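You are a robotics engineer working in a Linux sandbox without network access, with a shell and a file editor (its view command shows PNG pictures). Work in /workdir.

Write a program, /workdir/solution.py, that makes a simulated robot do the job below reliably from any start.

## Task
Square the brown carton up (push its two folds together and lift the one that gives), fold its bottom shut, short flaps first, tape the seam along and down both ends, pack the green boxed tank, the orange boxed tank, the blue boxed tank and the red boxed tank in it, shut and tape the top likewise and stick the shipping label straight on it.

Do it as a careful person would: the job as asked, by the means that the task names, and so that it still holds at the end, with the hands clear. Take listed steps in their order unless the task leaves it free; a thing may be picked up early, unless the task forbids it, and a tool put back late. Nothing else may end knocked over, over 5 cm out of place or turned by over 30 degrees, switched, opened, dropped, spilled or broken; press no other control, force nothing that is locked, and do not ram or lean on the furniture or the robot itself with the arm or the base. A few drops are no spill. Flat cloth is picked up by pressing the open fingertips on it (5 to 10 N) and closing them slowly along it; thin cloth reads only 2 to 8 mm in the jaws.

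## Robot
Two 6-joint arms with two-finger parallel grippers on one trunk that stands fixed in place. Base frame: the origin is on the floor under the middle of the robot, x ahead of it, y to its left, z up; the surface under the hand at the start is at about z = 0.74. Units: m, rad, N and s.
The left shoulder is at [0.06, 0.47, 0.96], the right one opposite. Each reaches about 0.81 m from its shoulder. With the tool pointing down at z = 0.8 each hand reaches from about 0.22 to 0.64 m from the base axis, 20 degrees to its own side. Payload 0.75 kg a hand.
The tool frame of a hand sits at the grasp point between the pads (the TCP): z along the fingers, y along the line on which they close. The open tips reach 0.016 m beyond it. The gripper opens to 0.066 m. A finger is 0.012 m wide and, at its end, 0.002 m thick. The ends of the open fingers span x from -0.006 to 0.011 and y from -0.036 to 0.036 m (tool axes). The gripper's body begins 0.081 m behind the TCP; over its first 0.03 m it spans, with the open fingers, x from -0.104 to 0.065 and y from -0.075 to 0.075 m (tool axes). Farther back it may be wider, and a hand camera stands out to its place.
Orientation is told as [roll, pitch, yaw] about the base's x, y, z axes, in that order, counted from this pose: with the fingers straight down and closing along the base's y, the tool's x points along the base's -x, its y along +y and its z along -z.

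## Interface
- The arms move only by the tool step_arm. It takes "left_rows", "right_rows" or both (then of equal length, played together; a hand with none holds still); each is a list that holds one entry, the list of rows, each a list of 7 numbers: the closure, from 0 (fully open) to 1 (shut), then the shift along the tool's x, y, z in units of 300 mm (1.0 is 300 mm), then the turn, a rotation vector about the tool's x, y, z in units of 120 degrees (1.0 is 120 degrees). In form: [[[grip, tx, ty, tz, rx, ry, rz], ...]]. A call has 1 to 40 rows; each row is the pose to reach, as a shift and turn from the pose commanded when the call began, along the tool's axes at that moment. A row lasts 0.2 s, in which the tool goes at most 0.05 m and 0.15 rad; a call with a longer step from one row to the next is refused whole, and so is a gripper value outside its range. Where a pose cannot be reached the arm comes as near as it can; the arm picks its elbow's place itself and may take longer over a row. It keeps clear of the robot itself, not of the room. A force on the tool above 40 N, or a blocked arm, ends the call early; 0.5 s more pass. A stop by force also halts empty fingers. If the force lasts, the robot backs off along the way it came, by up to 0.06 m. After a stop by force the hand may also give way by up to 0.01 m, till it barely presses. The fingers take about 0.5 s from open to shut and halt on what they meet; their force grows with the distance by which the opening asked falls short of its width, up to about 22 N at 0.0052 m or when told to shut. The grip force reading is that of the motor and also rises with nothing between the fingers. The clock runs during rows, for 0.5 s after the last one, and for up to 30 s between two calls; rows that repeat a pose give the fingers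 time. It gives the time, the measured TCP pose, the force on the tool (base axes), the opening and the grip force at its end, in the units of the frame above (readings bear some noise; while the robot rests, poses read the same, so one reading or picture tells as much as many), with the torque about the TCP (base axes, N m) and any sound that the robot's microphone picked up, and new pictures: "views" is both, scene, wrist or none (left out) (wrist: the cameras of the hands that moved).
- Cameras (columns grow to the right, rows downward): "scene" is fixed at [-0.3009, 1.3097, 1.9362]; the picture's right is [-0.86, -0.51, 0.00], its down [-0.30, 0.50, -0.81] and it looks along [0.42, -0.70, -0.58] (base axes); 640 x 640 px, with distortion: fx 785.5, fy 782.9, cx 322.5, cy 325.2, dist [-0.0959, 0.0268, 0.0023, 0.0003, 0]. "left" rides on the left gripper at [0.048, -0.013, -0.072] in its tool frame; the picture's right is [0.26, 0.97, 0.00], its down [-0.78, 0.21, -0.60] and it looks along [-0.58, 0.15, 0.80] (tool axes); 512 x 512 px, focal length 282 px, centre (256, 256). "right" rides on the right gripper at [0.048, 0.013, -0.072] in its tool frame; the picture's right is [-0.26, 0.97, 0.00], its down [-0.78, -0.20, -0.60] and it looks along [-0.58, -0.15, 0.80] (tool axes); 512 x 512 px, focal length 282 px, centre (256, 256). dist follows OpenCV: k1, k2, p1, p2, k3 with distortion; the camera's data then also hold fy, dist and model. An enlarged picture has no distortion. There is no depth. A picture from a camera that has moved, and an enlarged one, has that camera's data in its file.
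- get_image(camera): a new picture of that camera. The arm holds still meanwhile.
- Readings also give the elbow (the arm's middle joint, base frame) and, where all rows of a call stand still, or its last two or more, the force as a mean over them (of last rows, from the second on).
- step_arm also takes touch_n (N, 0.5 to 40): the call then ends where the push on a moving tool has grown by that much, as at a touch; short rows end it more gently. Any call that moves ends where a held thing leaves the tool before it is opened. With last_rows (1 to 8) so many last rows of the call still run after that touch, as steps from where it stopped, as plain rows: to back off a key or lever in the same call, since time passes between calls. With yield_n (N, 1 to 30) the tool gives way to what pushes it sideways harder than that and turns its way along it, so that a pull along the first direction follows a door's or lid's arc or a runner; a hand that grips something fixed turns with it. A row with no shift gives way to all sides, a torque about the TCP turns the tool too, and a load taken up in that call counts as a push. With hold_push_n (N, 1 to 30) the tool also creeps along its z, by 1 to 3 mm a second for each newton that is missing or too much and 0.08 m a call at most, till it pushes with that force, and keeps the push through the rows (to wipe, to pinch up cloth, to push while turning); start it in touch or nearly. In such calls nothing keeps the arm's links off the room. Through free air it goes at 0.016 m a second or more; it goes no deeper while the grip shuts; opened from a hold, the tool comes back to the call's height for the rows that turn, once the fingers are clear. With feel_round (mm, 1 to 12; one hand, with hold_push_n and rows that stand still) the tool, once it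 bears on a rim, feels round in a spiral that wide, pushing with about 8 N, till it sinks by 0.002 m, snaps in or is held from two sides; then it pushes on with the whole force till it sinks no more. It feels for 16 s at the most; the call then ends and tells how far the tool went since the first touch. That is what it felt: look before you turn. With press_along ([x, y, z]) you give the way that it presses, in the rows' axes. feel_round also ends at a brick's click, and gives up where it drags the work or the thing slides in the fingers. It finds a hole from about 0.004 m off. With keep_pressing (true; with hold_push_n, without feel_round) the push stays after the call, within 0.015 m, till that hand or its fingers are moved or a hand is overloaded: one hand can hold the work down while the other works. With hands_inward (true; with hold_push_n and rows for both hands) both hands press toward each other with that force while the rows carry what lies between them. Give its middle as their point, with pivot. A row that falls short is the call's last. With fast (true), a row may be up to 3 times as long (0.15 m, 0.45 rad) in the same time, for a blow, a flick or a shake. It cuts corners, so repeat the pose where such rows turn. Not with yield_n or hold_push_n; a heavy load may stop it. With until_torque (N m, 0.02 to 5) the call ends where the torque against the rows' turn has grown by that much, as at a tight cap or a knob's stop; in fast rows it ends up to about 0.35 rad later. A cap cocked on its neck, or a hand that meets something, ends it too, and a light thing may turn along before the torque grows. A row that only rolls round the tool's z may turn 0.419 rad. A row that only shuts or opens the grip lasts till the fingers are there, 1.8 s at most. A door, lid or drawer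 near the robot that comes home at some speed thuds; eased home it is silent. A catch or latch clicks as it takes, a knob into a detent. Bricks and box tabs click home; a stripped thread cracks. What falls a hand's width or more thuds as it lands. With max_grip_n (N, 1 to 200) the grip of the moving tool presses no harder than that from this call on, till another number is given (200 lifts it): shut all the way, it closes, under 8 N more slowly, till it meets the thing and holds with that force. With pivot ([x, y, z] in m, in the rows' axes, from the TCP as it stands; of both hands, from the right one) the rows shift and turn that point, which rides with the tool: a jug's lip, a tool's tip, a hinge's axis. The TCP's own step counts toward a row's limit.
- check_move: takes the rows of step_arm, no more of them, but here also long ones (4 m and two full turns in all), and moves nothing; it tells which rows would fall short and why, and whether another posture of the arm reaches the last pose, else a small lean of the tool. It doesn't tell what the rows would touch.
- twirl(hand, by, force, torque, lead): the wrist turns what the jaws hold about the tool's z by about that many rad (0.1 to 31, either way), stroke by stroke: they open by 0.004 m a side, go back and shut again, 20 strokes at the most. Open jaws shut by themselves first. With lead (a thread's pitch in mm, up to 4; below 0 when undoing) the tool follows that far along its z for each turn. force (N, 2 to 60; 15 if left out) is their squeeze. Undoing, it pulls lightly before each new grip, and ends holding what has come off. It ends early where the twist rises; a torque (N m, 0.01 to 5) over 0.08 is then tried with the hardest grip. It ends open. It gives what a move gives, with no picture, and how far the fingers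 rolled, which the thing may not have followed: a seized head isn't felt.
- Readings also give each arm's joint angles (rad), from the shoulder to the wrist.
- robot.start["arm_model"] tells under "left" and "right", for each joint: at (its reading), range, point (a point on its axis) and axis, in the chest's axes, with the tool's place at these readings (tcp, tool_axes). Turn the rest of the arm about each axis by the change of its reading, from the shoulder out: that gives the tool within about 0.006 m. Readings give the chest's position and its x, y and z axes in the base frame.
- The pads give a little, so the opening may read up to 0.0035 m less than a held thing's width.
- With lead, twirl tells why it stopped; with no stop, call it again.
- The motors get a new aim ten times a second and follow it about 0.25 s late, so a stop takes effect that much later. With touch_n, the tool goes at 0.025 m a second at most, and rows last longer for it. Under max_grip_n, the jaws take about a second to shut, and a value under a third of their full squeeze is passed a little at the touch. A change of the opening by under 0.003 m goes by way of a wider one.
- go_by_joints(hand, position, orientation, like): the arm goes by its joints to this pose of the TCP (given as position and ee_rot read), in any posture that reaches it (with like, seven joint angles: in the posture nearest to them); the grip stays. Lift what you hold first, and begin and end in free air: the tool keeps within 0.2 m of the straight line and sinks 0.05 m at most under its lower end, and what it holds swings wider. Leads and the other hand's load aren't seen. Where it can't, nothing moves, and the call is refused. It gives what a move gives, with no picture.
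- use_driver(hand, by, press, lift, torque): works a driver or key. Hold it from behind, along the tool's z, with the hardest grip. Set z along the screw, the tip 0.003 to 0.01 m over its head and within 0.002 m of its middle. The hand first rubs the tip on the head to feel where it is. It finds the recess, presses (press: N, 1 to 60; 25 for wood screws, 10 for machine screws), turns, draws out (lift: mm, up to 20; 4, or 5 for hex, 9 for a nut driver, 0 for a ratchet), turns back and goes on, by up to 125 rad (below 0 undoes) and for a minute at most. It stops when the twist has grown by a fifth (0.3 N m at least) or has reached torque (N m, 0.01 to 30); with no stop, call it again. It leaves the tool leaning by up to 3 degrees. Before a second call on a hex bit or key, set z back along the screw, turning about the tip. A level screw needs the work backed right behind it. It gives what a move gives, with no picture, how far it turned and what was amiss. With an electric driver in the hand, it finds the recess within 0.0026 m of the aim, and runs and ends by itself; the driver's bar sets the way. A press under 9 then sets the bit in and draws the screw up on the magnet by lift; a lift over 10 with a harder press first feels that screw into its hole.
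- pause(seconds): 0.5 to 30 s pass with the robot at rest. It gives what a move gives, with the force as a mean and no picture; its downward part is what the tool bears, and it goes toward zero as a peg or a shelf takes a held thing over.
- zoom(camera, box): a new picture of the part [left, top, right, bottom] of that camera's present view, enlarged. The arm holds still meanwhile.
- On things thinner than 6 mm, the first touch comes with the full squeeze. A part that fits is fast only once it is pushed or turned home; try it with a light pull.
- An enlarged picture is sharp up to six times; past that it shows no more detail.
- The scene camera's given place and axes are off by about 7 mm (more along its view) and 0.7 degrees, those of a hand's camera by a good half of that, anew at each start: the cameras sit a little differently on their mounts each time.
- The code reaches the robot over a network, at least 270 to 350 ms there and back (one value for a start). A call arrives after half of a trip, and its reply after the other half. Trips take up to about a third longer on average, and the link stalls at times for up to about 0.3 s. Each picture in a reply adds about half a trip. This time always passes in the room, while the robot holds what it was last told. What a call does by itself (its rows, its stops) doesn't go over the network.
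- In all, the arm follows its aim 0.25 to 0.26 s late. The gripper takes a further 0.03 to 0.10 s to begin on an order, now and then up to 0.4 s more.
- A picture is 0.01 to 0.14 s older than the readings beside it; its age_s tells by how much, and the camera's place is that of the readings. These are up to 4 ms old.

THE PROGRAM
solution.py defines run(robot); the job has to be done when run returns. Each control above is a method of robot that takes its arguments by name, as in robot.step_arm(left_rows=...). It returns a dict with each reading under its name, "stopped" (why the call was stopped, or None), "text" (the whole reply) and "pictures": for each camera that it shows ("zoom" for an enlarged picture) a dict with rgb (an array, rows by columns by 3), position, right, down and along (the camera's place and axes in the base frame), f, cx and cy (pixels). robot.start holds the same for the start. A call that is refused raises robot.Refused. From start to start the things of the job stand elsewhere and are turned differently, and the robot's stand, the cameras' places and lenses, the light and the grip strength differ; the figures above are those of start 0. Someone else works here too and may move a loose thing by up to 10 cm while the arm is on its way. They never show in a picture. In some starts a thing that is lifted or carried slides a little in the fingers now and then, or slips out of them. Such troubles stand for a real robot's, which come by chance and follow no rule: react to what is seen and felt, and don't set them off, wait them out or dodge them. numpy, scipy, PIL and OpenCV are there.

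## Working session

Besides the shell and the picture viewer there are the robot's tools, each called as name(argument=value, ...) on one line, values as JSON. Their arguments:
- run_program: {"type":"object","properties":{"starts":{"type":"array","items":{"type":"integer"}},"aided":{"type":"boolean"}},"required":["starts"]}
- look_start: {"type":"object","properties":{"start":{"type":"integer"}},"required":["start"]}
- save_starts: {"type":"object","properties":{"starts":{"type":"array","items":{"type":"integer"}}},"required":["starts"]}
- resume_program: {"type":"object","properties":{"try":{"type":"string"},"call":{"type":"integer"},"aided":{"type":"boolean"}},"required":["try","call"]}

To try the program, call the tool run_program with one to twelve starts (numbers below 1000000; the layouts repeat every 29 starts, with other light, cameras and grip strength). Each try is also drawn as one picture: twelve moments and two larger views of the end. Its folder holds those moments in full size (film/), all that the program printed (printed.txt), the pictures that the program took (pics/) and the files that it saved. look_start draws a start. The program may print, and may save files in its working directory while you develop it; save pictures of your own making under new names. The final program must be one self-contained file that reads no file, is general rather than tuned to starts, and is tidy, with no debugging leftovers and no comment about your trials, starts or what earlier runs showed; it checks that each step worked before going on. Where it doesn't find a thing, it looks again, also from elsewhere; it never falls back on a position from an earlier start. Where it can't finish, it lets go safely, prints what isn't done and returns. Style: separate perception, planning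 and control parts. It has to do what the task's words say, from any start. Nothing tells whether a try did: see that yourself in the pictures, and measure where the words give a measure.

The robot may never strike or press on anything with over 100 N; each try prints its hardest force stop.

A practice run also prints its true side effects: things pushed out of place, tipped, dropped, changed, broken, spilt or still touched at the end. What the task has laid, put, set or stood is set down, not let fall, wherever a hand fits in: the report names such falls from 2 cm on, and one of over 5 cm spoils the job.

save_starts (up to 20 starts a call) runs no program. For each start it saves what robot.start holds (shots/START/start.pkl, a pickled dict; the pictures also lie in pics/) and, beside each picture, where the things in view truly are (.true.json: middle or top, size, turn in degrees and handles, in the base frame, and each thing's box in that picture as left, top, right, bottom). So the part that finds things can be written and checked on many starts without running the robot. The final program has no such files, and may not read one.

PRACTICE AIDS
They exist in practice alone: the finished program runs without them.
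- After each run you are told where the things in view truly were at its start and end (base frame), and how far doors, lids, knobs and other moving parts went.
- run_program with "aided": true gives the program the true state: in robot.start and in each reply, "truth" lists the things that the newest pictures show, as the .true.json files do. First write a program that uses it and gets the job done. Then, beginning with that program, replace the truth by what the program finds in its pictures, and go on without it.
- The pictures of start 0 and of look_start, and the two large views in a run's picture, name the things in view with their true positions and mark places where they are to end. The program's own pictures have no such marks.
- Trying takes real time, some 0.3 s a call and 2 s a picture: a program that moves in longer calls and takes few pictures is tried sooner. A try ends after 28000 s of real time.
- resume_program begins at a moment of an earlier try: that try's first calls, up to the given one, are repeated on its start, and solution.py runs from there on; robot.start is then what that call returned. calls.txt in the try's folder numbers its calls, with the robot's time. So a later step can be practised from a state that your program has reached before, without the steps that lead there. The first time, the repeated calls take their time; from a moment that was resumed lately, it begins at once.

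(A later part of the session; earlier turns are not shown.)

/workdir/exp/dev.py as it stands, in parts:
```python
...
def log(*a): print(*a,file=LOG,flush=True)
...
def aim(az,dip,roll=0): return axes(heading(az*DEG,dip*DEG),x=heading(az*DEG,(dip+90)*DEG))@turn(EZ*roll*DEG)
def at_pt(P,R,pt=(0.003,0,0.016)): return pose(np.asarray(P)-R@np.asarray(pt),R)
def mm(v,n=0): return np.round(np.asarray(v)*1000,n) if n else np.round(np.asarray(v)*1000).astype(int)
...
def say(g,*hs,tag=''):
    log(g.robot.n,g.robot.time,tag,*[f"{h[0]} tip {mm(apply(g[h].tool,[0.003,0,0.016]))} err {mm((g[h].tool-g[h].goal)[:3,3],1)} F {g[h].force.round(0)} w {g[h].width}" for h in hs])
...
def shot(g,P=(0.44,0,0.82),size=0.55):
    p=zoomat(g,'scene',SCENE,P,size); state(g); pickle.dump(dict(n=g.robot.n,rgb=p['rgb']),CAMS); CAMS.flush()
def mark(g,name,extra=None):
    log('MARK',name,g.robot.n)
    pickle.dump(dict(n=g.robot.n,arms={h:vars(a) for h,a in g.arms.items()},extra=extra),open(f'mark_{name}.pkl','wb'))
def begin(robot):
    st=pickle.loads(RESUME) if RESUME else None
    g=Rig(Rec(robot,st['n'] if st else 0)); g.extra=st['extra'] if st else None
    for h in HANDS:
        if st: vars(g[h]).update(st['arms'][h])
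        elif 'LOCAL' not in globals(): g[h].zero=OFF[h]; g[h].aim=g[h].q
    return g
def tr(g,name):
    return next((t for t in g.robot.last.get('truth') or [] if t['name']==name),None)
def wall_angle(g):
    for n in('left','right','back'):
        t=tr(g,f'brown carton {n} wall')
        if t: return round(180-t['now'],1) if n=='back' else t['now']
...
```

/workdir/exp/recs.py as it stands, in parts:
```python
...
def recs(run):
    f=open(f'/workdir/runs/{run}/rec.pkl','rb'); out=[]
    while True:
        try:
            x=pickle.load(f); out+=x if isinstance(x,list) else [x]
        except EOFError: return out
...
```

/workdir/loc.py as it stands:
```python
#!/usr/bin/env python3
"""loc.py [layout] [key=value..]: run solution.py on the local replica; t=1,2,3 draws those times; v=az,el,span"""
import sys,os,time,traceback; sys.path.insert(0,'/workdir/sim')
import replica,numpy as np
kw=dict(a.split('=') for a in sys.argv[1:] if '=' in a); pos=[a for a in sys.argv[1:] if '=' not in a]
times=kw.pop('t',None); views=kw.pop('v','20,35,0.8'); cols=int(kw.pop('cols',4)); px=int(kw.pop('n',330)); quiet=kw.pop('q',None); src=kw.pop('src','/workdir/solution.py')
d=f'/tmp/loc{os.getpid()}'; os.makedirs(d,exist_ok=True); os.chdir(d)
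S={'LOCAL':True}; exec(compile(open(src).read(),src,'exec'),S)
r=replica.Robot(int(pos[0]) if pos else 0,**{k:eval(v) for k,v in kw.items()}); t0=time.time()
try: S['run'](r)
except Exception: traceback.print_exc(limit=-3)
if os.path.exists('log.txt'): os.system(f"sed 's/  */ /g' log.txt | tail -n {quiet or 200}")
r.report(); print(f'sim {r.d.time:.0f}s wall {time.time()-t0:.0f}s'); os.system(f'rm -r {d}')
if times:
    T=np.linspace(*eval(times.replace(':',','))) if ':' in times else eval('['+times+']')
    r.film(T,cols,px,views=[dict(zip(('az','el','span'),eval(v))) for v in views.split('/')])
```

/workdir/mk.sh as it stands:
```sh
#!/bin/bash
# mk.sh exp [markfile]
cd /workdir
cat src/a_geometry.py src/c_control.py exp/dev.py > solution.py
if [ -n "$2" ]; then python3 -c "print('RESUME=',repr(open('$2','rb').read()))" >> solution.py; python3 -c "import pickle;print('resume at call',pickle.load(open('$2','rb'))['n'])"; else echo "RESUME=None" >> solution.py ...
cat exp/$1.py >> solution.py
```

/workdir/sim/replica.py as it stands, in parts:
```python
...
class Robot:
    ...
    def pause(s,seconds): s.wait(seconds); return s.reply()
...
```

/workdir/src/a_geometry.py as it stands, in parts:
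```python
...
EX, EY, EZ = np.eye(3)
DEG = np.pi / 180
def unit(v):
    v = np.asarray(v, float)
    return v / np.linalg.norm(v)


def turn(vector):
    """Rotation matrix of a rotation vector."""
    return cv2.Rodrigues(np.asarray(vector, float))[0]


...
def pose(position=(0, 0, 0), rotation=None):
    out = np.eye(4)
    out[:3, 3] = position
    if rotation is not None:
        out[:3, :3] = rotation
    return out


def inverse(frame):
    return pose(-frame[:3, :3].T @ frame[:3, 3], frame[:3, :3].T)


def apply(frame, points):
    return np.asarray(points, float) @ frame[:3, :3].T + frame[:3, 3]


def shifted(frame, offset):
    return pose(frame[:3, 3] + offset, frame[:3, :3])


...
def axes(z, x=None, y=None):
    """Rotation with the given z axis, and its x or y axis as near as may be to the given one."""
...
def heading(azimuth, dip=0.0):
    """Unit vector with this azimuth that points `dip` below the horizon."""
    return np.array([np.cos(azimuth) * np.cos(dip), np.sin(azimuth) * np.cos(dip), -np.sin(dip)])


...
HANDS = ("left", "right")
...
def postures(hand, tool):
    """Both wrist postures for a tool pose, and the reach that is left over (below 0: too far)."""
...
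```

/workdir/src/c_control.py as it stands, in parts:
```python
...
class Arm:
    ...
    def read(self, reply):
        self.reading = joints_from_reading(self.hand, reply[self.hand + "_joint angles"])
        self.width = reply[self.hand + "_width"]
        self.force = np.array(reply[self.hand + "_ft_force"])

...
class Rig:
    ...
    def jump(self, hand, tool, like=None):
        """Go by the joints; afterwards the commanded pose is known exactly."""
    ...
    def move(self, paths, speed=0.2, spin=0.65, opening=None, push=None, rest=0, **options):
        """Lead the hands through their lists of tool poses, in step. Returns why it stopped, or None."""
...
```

View /tmp/m.png

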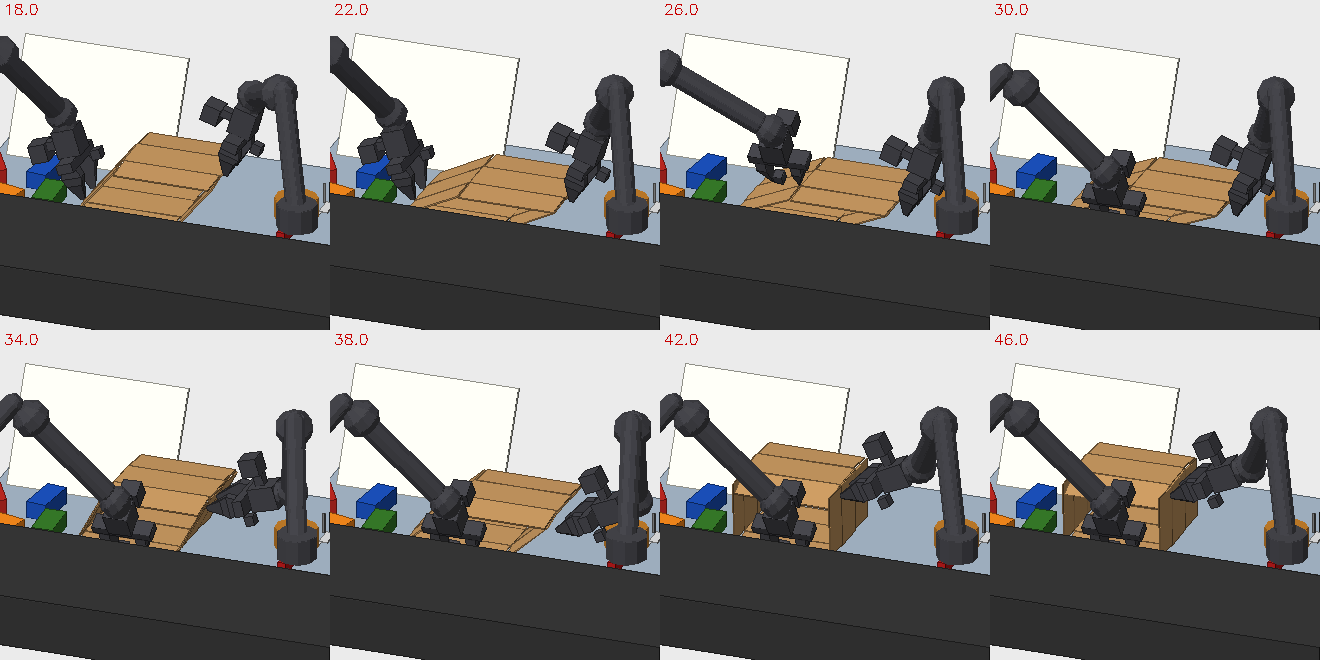

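```bash
cd /workdir && cat > exp/v1.py <<'E'
OVER=140
def run(robot):
    g=begin(robot)
    c=tr(g,'brown carton'); M=pose([*c['centre'][:2],0],turn(EZ*(c['yaw']+90)*DEG)); u=M[:3,1]
    def pts(tag=''):
        c=tr(g,'brown carton') or {}
        log(g.robot.n,g.robot.time,tag,'th',wall_angle(g),*[f"{mm(apply(g[h].tool,[.003,0,.016]))} F{g[h].force.round()}" for h in HANDS],c.get('centre'),c.get('yaw'),c.get('tilt'))
    def L(y,z,dip=72): return M@at_pt([0,y,z],aim(-90,dip,180),[0.008,0,0.016])
    def Rr(y,z,beta=3,s=0): return M@at_pt([0,y,z],aim(90,70+beta,0),[-0.002-s*np.sin(20*DEG),0,0.016-s*np.cos(20*DEG)])
    g.jump('left',L(0.133,0.80)); g.jump('right',Rr(-0.295,0.80))
    g.move({'left':L(0.133,0.75),'right':Rr(-0.295,0.752)})
    g.move({'left':L(0.133,0.739),'right':Rr(-0.295,0.7435)},speed=0.02)
    yl=apply(inverse(M)@g['left'].tool,[0.008,0,0.016])[1]
    g.move({'right':Rr(yl-0.408,0.745)},speed=0.03); pts('in')
    g.move({h:g[h].goal for h in HANDS},push={'left':-u*18,'right':u*20}); pts('push')
    yl=apply(inverse(M)@g['left'].tool,[0.008,0,0.016])[1]; yb=yl-0.25
    def arc(a,beta=3,s=0.002,out=0,dy=0):
        n=np.array([-np.cos(beta*DEG),np.sin(beta*DEG)]); off=0.003*max(abs(np.sin(beta*DEG)),np.sin((a-beta)*DEG))
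        return Rr(*(np.array([yb+dy,0.743])+(0.16+out)*np.array([-np.cos(a*DEG),np.sin(a*DEG)])+off*n),beta,s)
    last=2
    for th,f in ((10,20),(18,8),(30,3),(55,0)):
        path=[arc(a,s=0.003) for a in np.linspace(last,th,4)[1:]]; last=th
        g.move({'right':path,'left':[g['left'].goal]*3},speed=0.05,push={'right':f*u,'left':-0.9*f*u})
    pts(55)
    g.move({'right':[arc(65,s=.010),arc(75,s=.018)],'left':[L(yl,.742),L(yl-.001,.748,70)]},speed=0.05); pts(75)
    g.move({'right':[arc(81,30,.018,.002),arc(88,58,.018,.003)],'left':[L(yl,.758,64),L(yl+.002,.765,58)]},speed=0.05,spin=.4); pts(88)
    g.move({'right':arc(89,58,.018,-.005)},speed=0.02); pts('press'); shot(g); mark(g,'press',dict(M=M,yb=yb))
    g.move({'left':[L(yl+.03,.78,58),L(yl+.13,.92,58)]}); pts('left off')
    g.robot.pause(seconds=10); pts('held')
    dy=lambda a:np.interp(a,[112,OVER],[0,-.08])
    g.move({'right':[arc(a,58,.018,-.005,dy(a)) for a in np.linspace(95,OVER,10)]},speed=0.05); pts('over'); shot(g); mark(g,'over',dict(M=M,yb=yb))
    g.move({'right':[arc(a,58,.018,np.interp(a,[60,110],[.002,-.003]),-.08) for a in np.linspace(OVER,65,12)]},speed=0.06); pts('back')
    g.move({'right':shifted(g['right'].goal,[0,-.03,.05])}); pts('rest'); g.robot.pause(seconds=5); pts('rest'); shot(g); mark(g,'rest',dict(M=M))
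E
./mk.sh v1 && for s in 0 1; do ./loc.py 0 seed=$s t=17,20,22,25,38,40,43,47 v=10,20,0.8 | cut -c1-150; done
```

```text
5 9.0 in th 1.8 [439 208 741] F[-7. 4. 12.] [ 441 -215 744] F[-14. -10. 8.] [0.44, 0.076, 0.742] -90 0
6 10.2 push th 1.8 [440 208 741] F[-7. 22. 12.] [ 441 -215 744] F[-14. -30. 8.] [0.44, 0.076, 0.742] -90 0
10 16.9 55 th 55.9 [440 208 741] F[-7. 4. 12.] [ 443 -150 872] F[-15. -13. 3.] [0.441, 0.073, 0.742] -90 0
11 18.9 75 th 76.6 [441 211 745] F[14. -6. -7.] [ 443 -100 881] F[-15. -14. 2.] [0.442, 0.076, 0.745] -90 1
 STOP 12 the force on the tool passed its limit
12 21.5 88 th 78.4 [438 213 753] F[-3. 2. 6.] [437 -97 893] F[163. 194. 66.] [0.438, 0.077, 0.742] -92 1
 STOP 13 the force on the tool passed its limit
13 22.6 press th 75.5 [438 213 753] F[-3. 2. 6.] [ 437 -101 892] F[-61. -72. -12.] [0.44, 0.081, 0.742] -91 0
 [440 81 742] y-91 t0|Bb 5.0|Bt 5.1|backw 104.5|Fb -0.3|Ft 0.1|Lb 1.8|Lt 1.8|leftw 75.5|Rb -1.9|Rt -1.9|rightw 75.5|red tape gun [ 458 -321 769] y0 t0
MARK press 14
15 24.6 left off th 31.8 [441 338 920] F[-1. 0. -8.] [ 437 -100 886] F[-18. -21. -1.] [0.439, 0.115, 0.741] -91 0
16 34.7 held th 31.6 [441 338 920] F[-1. 0. -8.] [ 437 -100 886] F[-18. -21. -1.] [0.439, 0.115, 0.741] -91 0
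 STOP 17 the force on the tool passed its limit
17 35.6 over th 31.6 [441 338 921] F[-1. 0. -8.] [ 436 -100 880] F[13. 15. 9.] [0.439, 0.115, 0.741] -91 0
 [439 115 741] y-91 t0|Bb 3.5|Bt 3.5|backw 148.4|Fb 0.0|Ft 0.0|Lb 1.3|Lt 1.3|leftw 31.6|Rb -1.7|Rt -1.7|rightw 31.6|red tape gun [ 458 -321 769] y0 t0
MARK over 18
 STOP 19 the force on the tool passed its limit
19 36.6 back th 31.6 [441 338 921] F[-1. 0. -7.] [ 433 -101 867] F[74. 88. 21.] [0.439, 0.115, 0.741] -91 0
 STOP 20 the force on the tool passed its limit
20 37.6 rest th 31.6 [441 338 921] F[-1. 0. -7.] [ 431 -105 856] F[-112. -133. -22.] [0.439, 0.115, 0.741] -91 0
21 42.8 rest th 31.6 [441 338 921] F[-1. 0. -7.] [ 431 -105 856] F[-112. -133. -22.] [0.439, 0.115, 0.741] -91 0
 [439 115 741] y-91 t0|Bb 3.5|Bt 3.5|backw 148.4|Fb 0.0|Ft 0.0|Lb 1.3|Lt 1.3|leftw 31.6|Rb -1.7|Rt -1.7|rightw 31.6|red tape gun [ 458 -321 769] y0 t0
MARK rest 22
CONTACTS left.finger0~table@6.9-18.0 left.finger1~table@7.0-17.8 right~REACH@35.9-35.9
MOVED carton 45 gun 5
sim 43s wall 4s
5 9.0 in th 1.9 [440 208 742] F[-8. 4. 13.] [ 441 -212 744] F[-14. -9. 7.] [0.441, 0.078, 0.742] -90 0
6 10.2 push th 1.9 [440 208 742] F[-8. 22. 13.] [ 440 -211 744] F[-14. -29. 7.] [0.441, 0.078, 0.742] -90 0
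10 16.9 55 th 54.2 [440 208 742] F[-8. 4. 13.] [ 442 -150 870] F[-16. -13. 2.] [0.442, 0.075, 0.742] -90 1
11 18.9 75 th 71.7 [442 214 744] F[14. -5. -8.] [ 446 -103 892] F[-18. -18. 10.] [0.445, 0.081, 0.743] -90 1
 STOP 12 the force on the tool passed its limit
12 21.5 88 th 72.0 [441 216 754] F[-5. 3. 9.] [ 443 -108 892] F[174. 196. 63.] [0.443, 0.083, 0.749] -90 3
 STOP 13 the force on the tool passed its limit
13 22.6 press th 70.2 [441 216 754] F[-5. 3. 9.] [ 444 -112 890] F[10. 10. 11.] [0.443, 0.083, 0.749] -90 3
 [443 83 749] y-90 t3|Bb 4.2|Bt 4.2|backw 109.8|Fb -0.1|Ft -0.1|Lb 2.0|Lt 2.2|leftw 70.2|Rb -2.1|Rt -2.2|rightw 70.2|red tape gun [ 458 -320 769] y0 t
MARK press 14
15 24.6 left off th 24.9 [441 336 918] F[ 0. 0. -8.] [ 443 -109 886] F[28. 31. 14.] [0.443, 0.104, 0.741] -90 0
16 34.7 held th 26.4 [441 336 918] F[ 0. 0. -8.] [ 443 -109 886] F[28. 31. 14.] [0.443, 0.104, 0.741] -90 0
 STOP 17 the force on the tool passed its limit
17 35.6 over th 26.4 [441 336 918] F[ 0. 0. -8.] [ 442 -110 880] F[32. 36. 14.] [0.443, 0.104, 0.741] -90 0
 [443 104 741] y-90 t0|Bb 2.7|Bt 2.7|backw 153.6|Fb 0.0|Ft 0.0|Lb 1.1|Lt 1.1|leftw 26.4|Rb -1.3|Rt -1.3|rightw 26.4|red tape gun [ 458 -320 769] y0 t0
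MARK over 18
 STOP 19 the force on the tool passed its limit
19 36.6 back th 26.4 [441 336 918] F[ 0. 0. -8.] [ 441 -111 873] F[41. 47. 16.] [0.443, 0.104, 0.741] -90 0
 STOP 20 the force on the tool passed its limit
20 37.6 rest th 26.4 [441 336 918] F[ 0. 0. -8.] [ 438 -114 860] F[-127. -144. -26.] [0.443, 0.104, 0.741] -90 0
21 42.8 rest th 26.4 [441 336 918] F[ 0. 0. -8.] [ 438 -114 860] F[-127. -144. -26.] [0.443, 0.104, 0.741] -90 0
 [443 104 741] y-90 t0|Bb 2.7|Bt 2.7|backw 153.6|Fb 0.0|Ft 0.0|Lb 1.1|Lt 1.1|leftw 26.4|Rb -1.3|Rt -1.3|rightw 26.4|red tape gun [ 458 -320 769] y0 t0
MARK rest 22
CONTACTS left.finger1~table@6.9-18.2 left.finger0~table@18.1-18.1 left.finger0~tank.green@18.3-23.1
MOVED carton 34 gun 4
sim 43s wall 4s
```

```bash
cd /workdir && cat > exp/v2.py <<'E'
OVER=140
def run(robot):
    g=begin(robot)
    c=tr(g,'brown carton'); M=pose([*c['centre'][:2],0],turn(EZ*(c['yaw']+90)*DEG)); u=M[:3,1]
    def pts(tag=''):
        c=tr(g,'brown carton') or {}
        log(g.robot.n,g.robot.time,tag,'th',wall_angle(g),*[f"{mm(apply(g[h].tool,[.003,0,.016]))} F{g[h].force.round()}" for h in HANDS],c.get('centre'),c.get('yaw'),c.get('tilt'))
    def L(y,z,dip=72): return M@at_pt([0,y,z],aim(-90,dip,180),[0.008,0,0.016])
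    def Rr(y,z,beta=3,s=0): return M@at_pt([0,y,z],aim(90,70+beta,0),[-0.002-s*np.sin(20*DEG),0,0.016-s*np.cos(20*DEG)])
    W=0.05
    g.jump('left',L(0.133,0.80)); g.jump('right',Rr(-0.295,0.80))
    g.move({'left':L(0.133,0.75),'right':Rr(-0.295,0.752)},opening={'right':W})
    g.move({'left':L(0.133,0.739),'right':Rr(-0.295,0.7435)},speed=0.02)
    yl=apply(inverse(M)@g['left'].tool,[0.008,0,0.016])[1]
    g.move({'right':Rr(yl-0.408,0.745)},speed=0.03); pts('in')
    g.move({h:g[h].goal for h in HANDS},push={'left':-u*18,'right':u*20}); pts('push')
    yl=apply(inverse(M)@g['left'].tool,[0.008,0,0.016])[1]; yb=yl-0.25
    def arc(a,beta=3,s=0.002,dy=0):
        return Rr(yb+dy-0.16*np.cos(a*DEG)-0.003*np.sin(a*DEG),0.743+0.16*np.sin(a*DEG),beta,s)
    last=2
    for th,f in ((10,20),(18,8),(30,3),(55,0)):
        path=[arc(a,s=0.003) for a in np.linspace(last,th,4)[1:]]; last=th
        g.move({'right':path,'left':[g['left'].goal]*3},speed=0.05,push={'right':f*u,'left':-0.9*f*u})
    pts(55)
    g.move({'right':[arc(62,s=.010),arc(70,s=.020)],'left':[L(yl,.739),L(yl,.746)]},speed=0.05); pts(70)
    g.move({'right':[arc(79,-9,.02,-.04),arc(88,-20,.02,-.08)],'left':[L(yl-.04,.750,67),L(yl-.08,.753,62)]},speed=0.05,spin=.4); pts(88)
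    C=np.array([0,yb-.08-.003,.906])
    def tips(a,b,a_=90,dip=52):
        o=C+0.16*np.array([0,-np.cos(a_*DEG),np.sin(a_*DEG)-1]); a,b=np.array([0,*a]),np.array([0,*b])
        y=b-a; y[0]=np.sqrt((W+.002)**2-y@y); y=unit(y); z=heading(np.pi/2,dip*DEG); z=unit(z-y*(y@z))
        y*=np.sign(aim(90,dip,0)[0,1])
        return M@at_pt(o+(a+b)/2,axes(z,y=y))
    side,out,over,top=(-.007,-.02),(-.015,-.0),(.0,.016),(.02,.001)
    g.move({'right':[tips(side,side),tips(side,out),tips(side,over),tips(side,(.02,.01)),tips(side,top)]},speed=0.03,spin=.4); pts('press'); shot(g); mark(g,'press',dict(M=M,yb=yb))
    g.move({'left':[L(yl-.05,.78,60),L(yl,.84,60),L(yl+.08,.90,60),L(yl+.13,.92,60)],'right':[tips(out,top),tips(over,top),tips((.02,.01),top),tips(top,top)]},spin=.4); pts('left off')
    g.move({'right':[tips(top,top,a) for a in np.linspace(95,OVER,10)]},speed=0.06); pts('over'); shot(g); mark(g,'over',dict(M=M,yb=yb))
    g.move({'right':[tips(top,top,a) for a in np.linspace(OVER,90,10)]},speed=0.06); pts('back')
    g.move({'right':shifted(g['right'].goal,[0,0,.012])},speed=0.01);g.move({'right':shifted(g['right'].goal,[0,-.03,.05])}); pts('rest'); g.robot.pause(seconds=5); pts('rest'); shot(g); mark(g,'rest',dict(M=M))
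E
./mk.sh v2 && for s in 1 0; do ./loc.py 0 seed=$s t=19,21,24,27,30,33,36,40 v=10,20,0.7 | cut -c1-150; done
```

```text
5 9.0 in th 1.8 [440 208 742] F[-8. 4. 13.] [ 441 -212 744] F[-14. -9. 7.] [0.441, 0.078, 0.742] -90 0
6 10.2 push th 1.8 [440 208 742] F[-8. 22. 13.] [ 441 -212 744] F[-14. -29. 7.] [0.441, 0.078, 0.742] -90 0
10 16.9 55 th 53.7 [440 208 742] F[-8. 4. 13.] [ 442 -149 870] F[-16. -13. 2.] [0.441, 0.075, 0.742] -90 0
11 18.5 70 th 62.8 [443 216 742] F[14. -4. -9.] [ 449 -121 883] F[-18. -19. 10.] [0.447, 0.083, 0.742] -89 0
12 20.9 88 th 84.2 [448 147 745] F[-14. 16. 7.] [ 453 -136 900] F[16. 5. 10.] [0.452, 0.014, 0.745] -90 2
13 26.0 press th 85.0 [448 143 747] F[-13. 14. 6.] [ 449 -127 910] F[-16. -12. 10.] [0.451, 0.01, 0.745] -90 2
 [451 10 745] y-90 t2|Bb 4.2|Bt 4.9|backw 95.0|Fb -0.0|Ft -0.1|Lb 1.7|Lt 1.7|leftw 85.0|Rb -1.8|Rt -1.8|rightw 85.0|red tape gun [ 458 -320 769] y0 t0
MARK press 14
15 30.6 left off th 31.3 [441 339 917] F[ 0. -0. -8.] [ 439 -109 907] F[16. 9. -2.] [0.445, 0.033, 0.741] -90 0
16 33.8 over th 31.8 [441 339 917] F[ 0. -0. -8.] [439 13 850] F[-16. -16. 3.] [0.445, 0.033, 0.741] -90 0
 [445 33 741] y-90 t0|Bb 3.5|Bt 3.5|backw 148.2|Fb 0.0|Ft 0.0|Lb 1.3|Lt 1.3|leftw 31.8|Rb -1.7|Rt -1.7|rightw 31.8|red tape gun [ 458 -320 769] y0 t0|
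MARK over 17
18 37.0 back th 31.9 [441 339 917] F[ 0. -0. -8.] [ 441 -111 907] F[16. 10. -1.] [0.445, 0.033, 0.741] -90 0
20 40.5 rest th 32.0 [441 339 917] F[ 0. -0. -8.] [ 442 -141 969] F[-0. -0. -7.] [0.445, 0.033, 0.741] -90 0
21 45.6 rest th 32.0 [441 339 917] F[ 0. -0. -8.] [ 442 -141 969] F[-0. -0. -7.] [0.445, 0.033, 0.741] -90 0
 [445 33 741] y-90 t0|Bb 3.6|Bt 3.6|backw 148.0|Fb 0.0|Ft 0.0|Lb 1.4|Lt 1.4|leftw 32.0|Rb -1.7|Rt -1.7|rightw 32.0|red tape gun [ 458 -320 769] y0 t0|
MARK rest 22
CONTACTS left.finger1~table@6.9-17.9 left.finger0~tank.green@18.2-19.2 carton.left~left.cam@20.7-26.5 right~LIMIT5@23.5-23.7
MOVED carton 37 gun 4
sim 46s wall 5s
5 9.0 in th 1.7 [439 208 741] F[-7. 4. 12.] [ 442 -215 744] F[-14. -10. 8.] [0.44, 0.076, 0.742] -90 0
6 10.2 push th 1.7 [440 208 741] F[-7. 22. 12.] [ 441 -215 744] F[-14. -30. 8.] [0.44, 0.076, 0.742] -90 0
10 16.9 55 th 55.8 [440 208 741] F[-7. 4. 12.] [ 443 -151 872] F[-15. -13. 3.] [0.441, 0.073, 0.742] -90 0
11 18.5 70 th 70.8 [442 212 743] F[13. -6. -8.] [ 444 -113 875] F[-15. -14. 3.] [0.441, 0.076, 0.743] -90 1
12 20.9 88 th 86.2 [446 140 747] F[-13. 12. 6.] [ 445 -142 878] F[14. 4. -3.] [0.446, 0.003, 0.746] -91 2
13 26.0 press th 85.8 [446 137 748] F[-12. 11. 6.] [ 447 -130 901] F[-16. -13. 5.] [0.439, -0.001, 0.747] -90 5
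 [439 -1 747] y-90 t5|Bb 4.3|Bt 4.2|backw 94.3|Fb -4.3|Ft 4.5|Lb 1.6|Lt 0.8|leftw 85.7|Rb -1.7|Rt -0.6|rightw 85.7|red tape gun [ 458 -321 769] y0 t0|
MARK press 14
15 30.6 left off th 31.5 [440 339 917] F[-1. 0. -7.] [ 439 -109 906] F[15. 9. -2.] [0.443, 0.034, 0.741] -89 0
16 33.8 over th 32.0 [440 339 917] F[-1. 0. -7.] [439 14 851] F[-15. -15. 3.] [0.443, 0.034, 0.741] -89 0
 [443 34 741] y-89 t0|Bb 3.6|Bt 3.6|backw 148.0|Fb 0.0|Ft 0.1|Lb 1.4|Lt 1.2|leftw 32.0|Rb -1.7|Rt -1.7|rightw 32.0|red tape gun [ 458 -321 769] y0 t0|
MARK over 17
18 37.0 back th 32.1 [441 339 918] F[-1. 0. -7.] [ 441 -111 906] F[15. 9. -2.] [0.443, 0.034, 0.741] -89 0
20 40.5 rest th 32.1 [441 339 918] F[-1. 0. -7.] [ 441 -140 969] F[ 1. 1. -7.] [0.443, 0.034, 0.741] -89 0
21 45.6 rest th 32.2 [441 339 918] F[-1. 0. -7.] [ 441 -140 969] F[ 1. 1. -7.] [0.443, 0.034, 0.741] -89 0
 [443 34 741] y-89 t0|Bb 3.6|Bt 3.6|backw 147.8|Fb -0.0|Ft 0.1|Lb 1.4|Lt 1.3|leftw 32.2|Rb -1.8|Rt -1.8|rightw 32.2|red tape gun [ 458 -321 769] y0 t0
MARK rest 22
CONTACTS left.finger0~table@6.9-9.5 left.finger1~table@7.0-18.0 carton.left~left.cam@19.8-26.8 right~LIMIT5@23.5-23.7
MOVED carton 36 gun 5
sim 46s wall 5s
```

```bash
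cd /workdir && cat > exp/t1.py <<'E'
def run(robot):
    g=begin(robot)
    def L(y,z,dip=72): return at_pt([.44,y,z],aim(-90,dip,180),[0.008,0,0.016])
    g.jump('left',L(.2,.9))
    for a in ((.2,.82),(.2,.827),(.12,.835,62),(.15,.86,62),(.15,.84,62)):
        g.move({'left':L(*a)},speed=.05); say(g,'left'); log(g['left'].q-g['left'].aim,g['left'].side,g['left'].q)
    for d in (73,60,50,40): log(d,postures('right',at_pt([.44,-.13,.89],aim(90,d,0))))
E
./mk.sh t1 && ./loc.py 0 noise=0; python3 - <<'E'
import sys; sys.path.insert(0,'/workdir/exp')
import os
print(open('/workdir/exp/recs.py').read())
print(os.listdir('/workdir/runs'))
E
cat last.sh camview.py; grep -h "" runs/015_start0/log.txt 2>/dev/null | cut -c1-260 | head -30; find runs/015_start0 -name log.txt
```

```text
2 4.5 l tip [440 205 818] err [-0.5 0.1 -0.2] F [ 2. -1. 7.] w 0.066
[-0.0003 0.0002 0.0001 0.0011 0.0018 0.0004] [ 1. 1. 1. -1. -1. 1.] [-0.476 0.462 1.75 -0.384 0.822 -1.797]
3 5.5 l tip [440 204 826] err [ 0.1 -0.4 0.2] F [-2. 1. -7.] w 0.066
[-0.0003 -0.0003 0.0002 -0.0012 -0.0014 -0.0002] [ 1. -1. -1. 1. 1. -1.] [-0.476 0.448 1.745 -0.38 0.836 -1.807]
4 7.9 l tip [439 124 832] err [-1.1 -0.3 -0.3] F [-14. 9. 4.] w 0.066
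[-0.0015 0.0002 0.0003 0.0012 0.0024 -0.0001] [-1. 1. -1. -1. -1. 1.] [-0.568 0.525 1.641 -0.59 0.793 -1.754]
5 9.5 l tip [441 155 858] err [0.8 0.3 0.3] F [14. -8. -3.] w 0.066
[ 0.0012 -0.0006 0.0001 -0.0007 -0.0021 0.0002] [ 1. -1. 1. 1. 1. 1.] [-0.507 0.437 1.695 -0.581 0.843 -1.723]
6 10.9 l tip [440 155 837] err [-0.1 0.7 -0.2] F [ 2. -1. 7.] w 0.066
[ 0.0012 0. 0.0004 0.0009 0.0019 -0.0003] [ 1. 1. 1. -1. -1. 1.] [-0.507 0.474 1.712 -0.607 0.803 -1.683]
73 ([array([ 0.6347, 0.4742, 1.4454, 0.2734, 1.0589, -1.0512]), array([ 0.6347, 0.4742, 1.4454, -2.8682, -1.0589, 2.0904])], np.float64(0.11442233248045836))
60 ([array([ 0.5534, 0.4207, 1.6028, 0.5699, 0.9083, -1.3266]), array([ 0.5534, 0.4207, 1.6028, -2.5717, -0.9083, 1.815 ])], np.float64(0.14378729139841012))
50 ([array([ 0.492 , 0.4089, 1.7026, 0.8472, 0.8571, -1.5981]), array([ 0.492 , 0.4089, 1.7026, -2.2943, -0.8571, 1.5435])], np.float64(0.1639068765822862))
40 ([array([ 0.4352, 0.4237, 1.7825, 1.1324, 0.8744, -1.8842]), array([ 0.4352, 0.4237, 1.7825, -2.0092, -0.8744, 1.2574])], np.float64(0.1808161153726479))
CONTACTS
MOVED
sim 11s wall 1s
import pickle,numpy as np
exec(open('/workdir/src/a_geometry.py').read()); exec(open('/workdir/src/c_control.py').read())
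np.set_printoptions(precision=4,suppress=True,linewidth=200)
def recs(run):
    f=open(f'/workdir/runs/{run}/rec.pkl','rb'); out=[]
    while True:
        try:
            x=pickle.load(f); out+=x if isinstance(x,list) else [x]
        except EOFError: return out
def with_commands(run):
    cmd={h:None for h in HANDS}
    for r in recs(run):
        a=r.get('args',{}); moved=[]
        if 'cmd' in r and 'tag' in r:
            if r.get('stopped'): return
            if r['tag'] in('move','joints'): r['n']=0; yield r,r['cmd'],list(HANDS)
            continue
        if r.get('call')=='go_by_joints':
            cmd[a['hand']]=pose(a['position'],rotation_from_reading(a['orientation'])); moved=[a['hand']]
        elif r.get('call')=='step_arm':
            for h in HANDS:
                if h+'_rows' in a:
                    row=np.array(a[h+'_rows'][0][-1]); moved.append(h)
                    if cmd[h] is not None: cmd[h]=cmd[h]@pose(row[1:4]*.3,turn(row[4:]*120*DEG))
                    if r.get('stopped') or 'hold_push_n' in a: cmd[h]=None
            if 'back' in r['text']: cmd={h:None for h in HANDS}
        yield r,dict(cmd),moved
def cams(run):
    f=open(f'/workdir/runs/{run}/cams.pkl','rb'); out=[]
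    while True:
        try: out.append(pickle.load(f))
        except EOFError: return out
def hit(c,u,v,n,d):
    r=c['cam'][:3,:3]@[(u-c['cx'])/c['f'],(v-c['cy'])/c['f'],1]; o=c['cam'][:3,3]
    return o+r*(d-o@n)/(r@n)

['015_start0', '023_start0', '008_start7', '017_start0', '008_start0', '007_start8', '019_start0', '003_start0', '006_start0', '018_start0', '009_start0', '011_start0', '002_start1', '014_start0', '004_start4', '004_start2', '012_start0', '016_start0', '020_start0', '010_start0', '007_start5', '004_start6', '021_start0', '005_start0', '013_start0', '022_start0']
#!/bin/bash
# last.sh cols size [glob]
cd /workdir; date; D=$(ls -d runs/* | tail -1); cat $D/log.txt | cut -c1-260 | sed 's/  */ /g'; ./mont.py /tmp/m.png ${1:-4} ${2:-400} $(ls $D/pics/${3:-*zoom}.png | grep -v /000_)
#!/usr/bin/env python3
"""camview.py cols size [run]: log + upright montage of the pictures taken with look()/shot()"""
import sys,glob,os,re; sys.path.insert(0,'/workdir/exp')
from recs import *
run=sys.argv[3] if len(sys.argv)>3 else os.path.basename(sorted(glob.glob('/workdir/runs/*'))[-1])
os.system('date +%T'); print(re.sub(' +',' ',open(f'/workdir/runs/{run}/log.txt').read()))
cols,size=int(sys.argv[1]),int(sys.argv[2]); ims=[]
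for c in cams(run):
    im=cv2.resize(c['rgb'][:,:,::-1],(size,size),interpolation=cv2.INTER_AREA)
    if c.get('cam') is not None:
        up=c['cam'][2,:2]; k=int(round(np.arctan2(up[0],-up[1])/(np.pi/2))); im=np.rot90(im,k).copy()
    cv2.putText(im,str(c['n']),(3,14),0,0.5,(0,255,255)); ims.append(im)
while len(ims)%cols: ims.append(0*ims[0])
if ims: cv2.imwrite('/tmp/m.png',np.vstack([np.hstack(ims[i:i+cols]) for i in range(0,len(ims),cols)]))
4 down [436.  205.5 743.7] F[-9.  7. 14.] [ 436.2 -221.4  748.4] F[-3.  1.  8.]
       [440  70 742] y-90.0 t0|Bb 0.0|Bt 0.0|backw 178.0|Fb 0.0|Ft 0.0|Lb 0.0|Lt 0.0|leftw 2.0|red tape gun [ 458 -319  770] y1.0 t3|shipping label [ 555 -450  815] y-90.0 t0
5 in [435.6 205.6 743.7] F[-9.  7. 14.] [ 439.3 -211.4  743.8] F[-5. -6.  0.]
       [441  76 742] y-91.0 t0|Bb 0.0|Bt 0.0|backw 178.0|Fb 0.0|Ft 0.0|Lb 0.0|Lt 0.0|leftw 2.0|red tape gun [ 458 -320  769] y1.0 t0|shipping label [ 555 -450  815] y-90.0 t0
  STOP 6 stopped in row 2 (right hand): the arm was blocked (hand on something outside); the commanded pose is now the 
6 push [437.4 205.1 743.9] F[-2.  3.  5.] [ 440.9 -211.5  743.8] F[-0.  0.  1.]
       [443  76 742] y-91.0 t0|Bb 0.0|Bt 0.0|backw 178.0|Fb 0.2|Ft 0.1|Lb 0.0|Lt 0.0|leftw 2.0|red tape gun [ 458 -320  769] y1.0 t0|shipping label [ 555 -450  815] y-90.0 t0
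  STOP 7 stopped in row 5 (right hand): the arm was blocked (hand on something outside); the commanded pose is now the 
7 10 [439.2 207.1 743.4] F[-1.  2.  0.] [ 447.1 -209.5  763. ] F[ 1. -0.  1.]
       [446  77 745] y-90.0 t1|Bb 0.0|Bt 0.0|backw 174.7|Fb 0.4|Ft 0.1|Lb 0.0|Lt 0.0|leftw 5.3|red tape gun [ 458 -320  769] y1.0 t0|shipping label [ 555 -450  815] y-90.0 t0
8 18 [439.  207.8 743.3] F[-4. 11. -1.] [ 443.4 -201.7  791.3] F[  0. -11.  -2.]
       [445  78 745] y-91.0 t1|Bb 0.0|Bt 0.0|backw 163.7|Fb 0.4|Ft 0.1|Lb 0.0|Lt 0.0|leftw 16.3|red tape gun [ 458 -320  769] y1.0 t0|shipping label [ 555 -450  815] y-90.0 t0
9 30 [440.  207.5 743.5] F[0. 5. 1.] [ 442.9 -187.6  822.2] F[-1. -6. -3.]
       [446  77 742] y-91.0 t0|Bb 0.0|Bt 0.0|backw 148.1|Fb 0.4|Ft 0.1|Lb 0.0|Lt 0.0|leftw 31.9|red tape gun [ 458 -320  769] y1.0 t0|shipping label [ 555 -450  815] y-90.0 t0
10 45 [441.2 208.6 744.6] F[-1.  4. -1.] [ 444.2 -164.2  853.6] F[ 0. -4. -3.]
       [447  78 743] y-91.0 t0|Bb 0.0|Bt 0.0|backw 134.9|Fb 0.4|Ft 0.1|Lb 0.0|Lt 0.0|leftw 45.1|red tape gun [ 458 -320  769] y1.0 t0|shipping label [ 555 -450  815] y-90.0 t0
       [447  78 743] y-91.0 t0|Bb 0.0|Bt 0.0|backw 134.9|Fb 0.4|Ft 0.1|Lb 0.0|Lt 0.0|leftw 45.1|Rb 0.2|shipping label [ 555 -450  815] y-90.0 t0
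MARK th45 11
12 60 [441.3 209.7 744.2] F[-2.  3. -1.] [ 444.8 -131.8  878.3] F[-6. -6.  1.]
       [446  78 743] y-91.0 t0|Bb 0.0|Bt 0.0|backw 119.9|Fb 0.4|Ft 0.1|Lb 0.0|Lt 0.0|leftw 60.1|Rb 0.2|shipping label [ 555 -450  815] y-90.0 t0
13 75 [442.1 209.5 744.6] F[-2.  3. -1.] [445.3 -93.9 893.4] F[-3. -7.  1.]
       [447  77 743] y-91.0 t0|Bb 0.0|Bt 0.0|backw 104.4|Fb 0.4|Ft 0.1|Lb 0.0|Lt 0.0|leftw 75.6|Rb 0.2|shipping label [ 555 -450  815] y-90.0 t0
14 90 [448.4 218.7 744.6] F[-1.  7. -1.] [455.6 -63.8 892.4] F[ -5. -13.  -0.]
       [452  56 742] y-92.0 t0|Bb 0.0|Bt 0.0|backw 85.5|Fb 0.4|Ft 0.2|Lb 0.0|Lt 0.0|leftw 94.5|Rb 0.2|shipping label [ 555 -450  815] y-90.0 t0
       [452  49 742] y-92.0 t0|Bb 0.0|Bt 0.0|backw 82.1|Fb 0.4|Lb 0.0|Lt 0.0|leftw 97.9|Rb 0.2|rightw 97.9|shipping label [ 555 -450  815] y-90.0 t0
MARK th90 15
16 held [448.4 218.7 744.6] F[-1.  7. -1.] [455.6 -63.8 892.4] F[ -5. -13.  -0.]
       [452  45 743] y-92.0 t1|Bb 0.0|Bt 0.0|backw 79.7|Fb 0.4|Lb 0.0|Lt 0.0|leftw 100.3|Rb 0.2|rightw 100.3|shipping label [ 555 -450  815] y-90.0 t0
17 back 30 [442.7 210.2 744.6] F[-1.  2. -2.] [441.1 -80.8 888.2] F[ 7.  4. -1.]
       [449  61 742] y-91.0 t0|Bb 0.0|Bt 0.0|backw 93.9|Fb 0.4|Lb 0.0|Lt 0.0|leftw 86.1|Rb 0.2|rightw 86.1|shipping label [ 555 -450  815] y-90.0 t0
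runs/015_start0/log.txt
```

```bash
cd /workdir && python3 - <<'E'
s=open('exp/v2.py').read()
a=s.index("    g.move({h:g[h].goal for h in HANDS},push={'left':-u*18"); b=s.index("    def tips(")
s=s[:a]+'''    g.move({h:g[h].goal for h in HANDS},push={'left':-u*8,'right':u*9})
    g.move({h:g[h].goal for h in HANDS},push={'left':-u*14,'right':u*16}); pts('push')
    yl=apply(inverse(M)@g['left'].tool,[0.008,0,0.016])[1]; yb=yl-0.25
    def arc(a,beta=3,s=0.002,dy=0):
        return Rr(yb+dy-0.16*np.cos(a*DEG)-0.003*np.sin(a*DEG),0.743+0.16*np.sin(a*DEG),beta,s)
    last=2
    for th,f in ((10,16),(18,8),(30,3),(70,1)):
        path=[arc(a,s=0.003+a*.00007) for a in np.linspace(last,th,4)[1:]]; last=th
        g.move({'right':path,'left':[g['left'].goal]*3},speed=0.05,push={'right':f*u,'left':-0.9*f*u})
    pts(70); mark(g,'th70',dict(M=M,yb=yb))
    g.move({'right':[arc(72,s=.012),arc(74,s=.02,dy=-.04),arc(74,s=.02,dy=-.13)],'left':[L(yl,.746),L(yl-.04,.748),L(yl-.13,.75,56)]},speed=0.06); pts(74)
    g.move({'right':[arc(85,-9,.02,-.15),arc(96,-12,.02,-.15)],'left':[L(yl-.15,.752,50),L(yl-.15,.753,48)]},speed=0.05,spin=.4); pts(96)
    C=np.array([0,yb-.15-.003,.906])
'''+s[b:]
s=s.replace("W=0.05","W=0.066").replace("a_=90,dip=52","a_=96,dip=58").replace("y[0]=np.sqrt","y[0]=-np.sqrt").replace("y*=np.sign(aim(90,dip,0)[0,1])","y*=-np.sign(aim(90,dip,0)[0,1])")
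s=s.replace("(-.007,-.02),(-.015,-.0),(.0,.016),(.02,.001)","(-.006,-.018),(-.015,-.0),(.0,.016),(.018,-.002)")
s=s.replace("[L(yl-.05,.78,60),L(yl,.84,60),L(yl+.08,.90,60),L(yl+.13,.92,60)]","[L(yl-.12,.78,50),L(yl-.07,.84,55),L(yl,.90,60),L(yl+.08,.92,60)]").replace("np.linspace(95,OVER","np.linspace(100,OVER")
s=s.replace("g.robot.pause(seconds=5); pts('rest')","g.robot.pause(seconds=5); pts('rest');g.robot.pause(seconds=15); pts('rest')")
open('exp/v2.py','w').write(s)
E
./mk.sh v2 && for s in 1 0; do ./loc.py 0 seed=$s t=19,21,24,27,30,33,36,40 v=10,20,0.7 | grep -v '^ \[\|MARK'| cut -c1-150; done
```

```text
5 9.0 in th 1.9 [440 208 742] F[-8. 4. 13.] [ 441 -212 744] F[-14. -9. 7.] [0.441, 0.078, 0.742] -90 0
7 11.0 push th 1.9 [440 208 742] F[-8. 18. 13.] [ 440 -212 743] F[-14. -25. 7.] [0.441, 0.078, 0.742] -90 0
11 18.5 70 th 70.6 [440 208 742] F[-8. 5. 12.] [ 442 -111 891] F[-17. -16. 5.] [0.442, 0.075, 0.742] -90 0
12 21.7 74 th 63.3 [454 98 743] F[-14. 18. 8.] [ 447 -239 882] F[16. 2. 7.] [0.452, -0.035, 0.743] -92 1
13 23.8 96 th 98.8 [449 69 746] F[3. 2. 5.] [ 447 -176 900] F[-14. -7. 15.] [0.449, -0.064, 0.746] -91 2
14 28.0 press th 98.3 [439 59 747] F[1. 1. 4.] [ 440 -174 900] F[16. 7. 2.] [0.442, -0.072, 0.746] -90 2
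16 31.8 left off th 94.6 [441 287 918] F[17. -3. -2.] [ 442 -164 908] F[-16. -8. 4.] [0.441, -0.071, 0.742] -90 0
17 34.8 over th 140.1 [441 287 918] F[17. -3. -2.] [439 -55 851] F[-14. -12. 5.] [0.439, -0.073, 0.742] -90 0
19 38.0 back th 90.3 [441 287 918] F[16. -3. -2.] [ 439 -178 908] F[15. 8. 2.] [0.438, -0.073, 0.741] -90 0
21 41.5 rest th 83.0 [441 287 918] F[16. -3. -2.] [ 440 -211 966] F[-0. -0. -7.] [0.438, -0.073, 0.741] -90 0
22 46.6 rest th 80.4 [441 287 918] F[16. -3. -2.] [ 440 -211 966] F[-0. -0. -7.] [0.438, -0.073, 0.741] -90 0
23 61.6 rest th 79.9 [441 287 918] F[16. -3. -2.] [ 440 -211 966] F[-0. -0. -7.] [0.438, -0.073, 0.741] -90 0
CONTACTS left.finger1~table@6.9-19.1 left.finger0~table@21.0-23.0 carton~leaflet@22.5-23.2 carton.left~left.cam@24.1-24.4
MOVED carton 143 gun 4
sim 62s wall 6s
5 9.0 in th 1.8 [439 208 741] F[-7. 4. 12.] [ 441 -215 744] F[-14. -10. 8.] [0.44, 0.076, 0.742] -90 0
7 11.0 push th 1.8 [440 208 741] F[-7. 18. 12.] [ 441 -215 744] F[-14. -26. 8.] [0.44, 0.076, 0.742] -90 0
11 18.5 70 th 72.7 [440 208 741] F[-7. 4. 12.] [ 441 -109 887] F[-15. -14. 2.] [0.441, 0.073, 0.743] -90 1
12 21.7 74 th 77.1 [439 79 745] F[-13. 10. 6.] [ 439 -229 874] F[15. 7. -2.] [0.439, -0.056, 0.744] -90 1
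13 23.8 96 th 99.4 [443 62 747] F[ 4. -1. 4.] [ 442 -187 880] F[-14. -9. 4.] [0.443, -0.072, 0.747] -90 1
14 28.0 press th 97.9 [441 60 747] F[ 3. -1. 4.] [ 441 -175 901] F[15. 6. 3.] [0.445, -0.075, 0.746] -88 5
16 31.8 left off th 95.8 [441 288 918] F[16. -3. -1.] [ 446 -164 910] F[-14. -8. 4.] [0.442, -0.074, 0.742] -89 1
17 34.8 over th 140.6 [441 288 918] F[16. -3. -1.] [441 -56 851] F[-14. -12. 5.] [0.437, -0.074, 0.742] -89 0
19 38.0 back th 91.0 [441 288 918] F[16. -3. -1.] [ 441 -178 910] F[15. 8. 2.] [0.435, -0.075, 0.741] -89 0
21 41.5 rest th 83.4 [441 288 918] F[16. -3. -1.] [ 440 -210 966] F[ 2. 1. -7.] [0.435, -0.075, 0.741] -89 0
22 46.6 rest th 80.9 [441 288 918] F[16. -3. -1.] [ 440 -210 966] F[ 2. 1. -7.] [0.435, -0.075, 0.741] -89 0
23 61.6 rest th 80.4 [441 288 918] F[16. -3. -1.] [ 440 -210 966] F[ 2. 1. -7.] [0.435, -0.075, 0.741] -89 0
CONTACTS left.finger0~table@6.9-9.5 left.finger1~table@7.0-19.1 carton.left~left.cam@19.3-28.5
MOVED carton 145 gun 5
sim 62s wall 6s
```

run_program(starts=[0], aided=true)

```text
start 0: the program ran to its end; ended at 69 s after 24 calls; force stops 2, the hardest at 44 N; side effects: none; picture: runs/024_start0/film.png
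truly, at the start (base frame, m): brown carton middle [0.44, 0.07, 0.742], turned -90.0 degrees; boxed tank middle [0.35, 0.275, 0.761], turned 3.0 degrees; brown carton inside top [0.395, 0.07, 0.823], turned -90.0 degrees; boxed tank middle [0.32, 0.394, 0.761], turned 75.0 degrees; boxed tank middle [0.482, 0.33, 0.761], turned 173.0 degrees; boxed tank middle [0.459, 0.461, 0.761], turned 29.0 degrees; shipping label middle [0.555, -0.45, 0.815], turned -90.0 degrees; brown carton back bottom flap middle [0.349, -0.09, 0.751], turned to 0.0 degrees (shut 90.0, open 0.0); brown carton front bottom flap middle [0.349, 0.07, 0.742], turned to 0.0 degrees (shut 90.0, open 0.0); brown carton left bottom flap middle [0.353, 0.115, 0.748], turned to 0.0 degrees (shut 90.0, open 0.0); brown carton back wall middle [0.44, -0.09, 0.751], turned to 178.0 degrees (shut 90.0, open 0.0); brown carton left wall middle [0.44, 0.115, 0.748], turned to 2.0 degrees (shut 90.0, open 0.0); brown carton back top flap middle [0.531, -0.09, 0.751], turned to 0.0 degrees (shut 90.0, open 0.0); brown carton front top flap middle [0.531, 0.07, 0.742], turned to 0.0 degrees (shut 90.0, open 0.0); brown carton left top flap middle [0.527, 0.115, 0.748], turned to 0.0 degrees (shut 90.0, open 0.0); spray mask middle [0.375, 0.62, 0.754], turned -89.0 degrees
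truly, at the end (base frame, m): brown carton middle [0.462, -0.022, 0.742], turned -89.0 degrees; boxed tank middle [0.352, 0.287, 0.761], turned 12.0 degrees; brown carton inside top [0.417, -0.023, 0.823], turned -89.0 degrees; boxed tank middle [0.32, 0.394, 0.761], turned 75.0 degrees; boxed tank middle [0.482, 0.33, 0.761], turned 173.0 degrees; boxed tank middle [0.459, 0.461, 0.761], turned 29.0 degrees; shipping label middle [0.555, -0.45, 0.815], turned -90.0 degrees; brown carton back wall middle [0.465, -0.167, 0.814], turned to 154.6 degrees (shut 90.0, open 0.0); brown carton back bottom flap middle [0.374, -0.169, 0.814], turned to 0.0 degrees (shut 90.0, open 0.0); brown carton back top flap middle [0.557, -0.165, 0.814], turned to 0.0 degrees (shut 90.0, open 0.0); brown carton right bottom flap middle [0.379, -0.222, 0.776], turned to 0.0 degrees (shut 90.0, open 0.0); red tape gun middle [0.458, -0.324, 0.769], turned 0.0 degrees; leaflet middle [0.704, 0.264, 0.873], turned -90.0 degrees; brown carton left wall middle [0.461, 0.031, 0.78], turned to 25.4 degrees (shut 90.0, open 0.0); brown carton left bottom flap middle [0.373, 0.029, 0.78], turned to 0.0 degrees (shut 90.0, open 0.0); brown carton left top flap middle [0.548, 0.033, 0.78], turned to -0.5 degrees (shut 90.0, open 0.0)
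truly, parts that move: brown carton back bottom flap turns from 90 (shut) to 0 (open) degrees: 0 at the start, 0 to 0 on the way, 0 at the end; brown carton front bottom flap turns from 90 (shut) to 0 (open) degrees: 0 at the start, 0 to 0.6 on the way, 0.6 at the end; brown carton left bottom flap turns from 90 (shut) to 0 (open) degrees: 0 at the start, 0 to 0 on the way, 0 at the end; brown carton back wall turns from 90 (shut) to 0 (open) degrees: 178 at the start, 109.7 to 178 on the way, 154.6 at the end; brown carton left wall turns from 90 (shut) to 0 (open) degrees: 2 at the start, 2 to 70.3 on the way, 25.4 at the end; brown carton back top flap turns from 90 (shut) to 0 (open) degrees: 0 at the start, 0 to 0 on the way, 0 at the end; brown carton front top flap turns from 90 (shut) to 0 (open) degrees: 0 at the start, 0 to 1.2 on the way, 1 at the end; brown carton left top flap turns from 90 (shut) to 0 (open) degrees: 0 at the start, -0.5 to 0 on the way, -0.5 at the end
```

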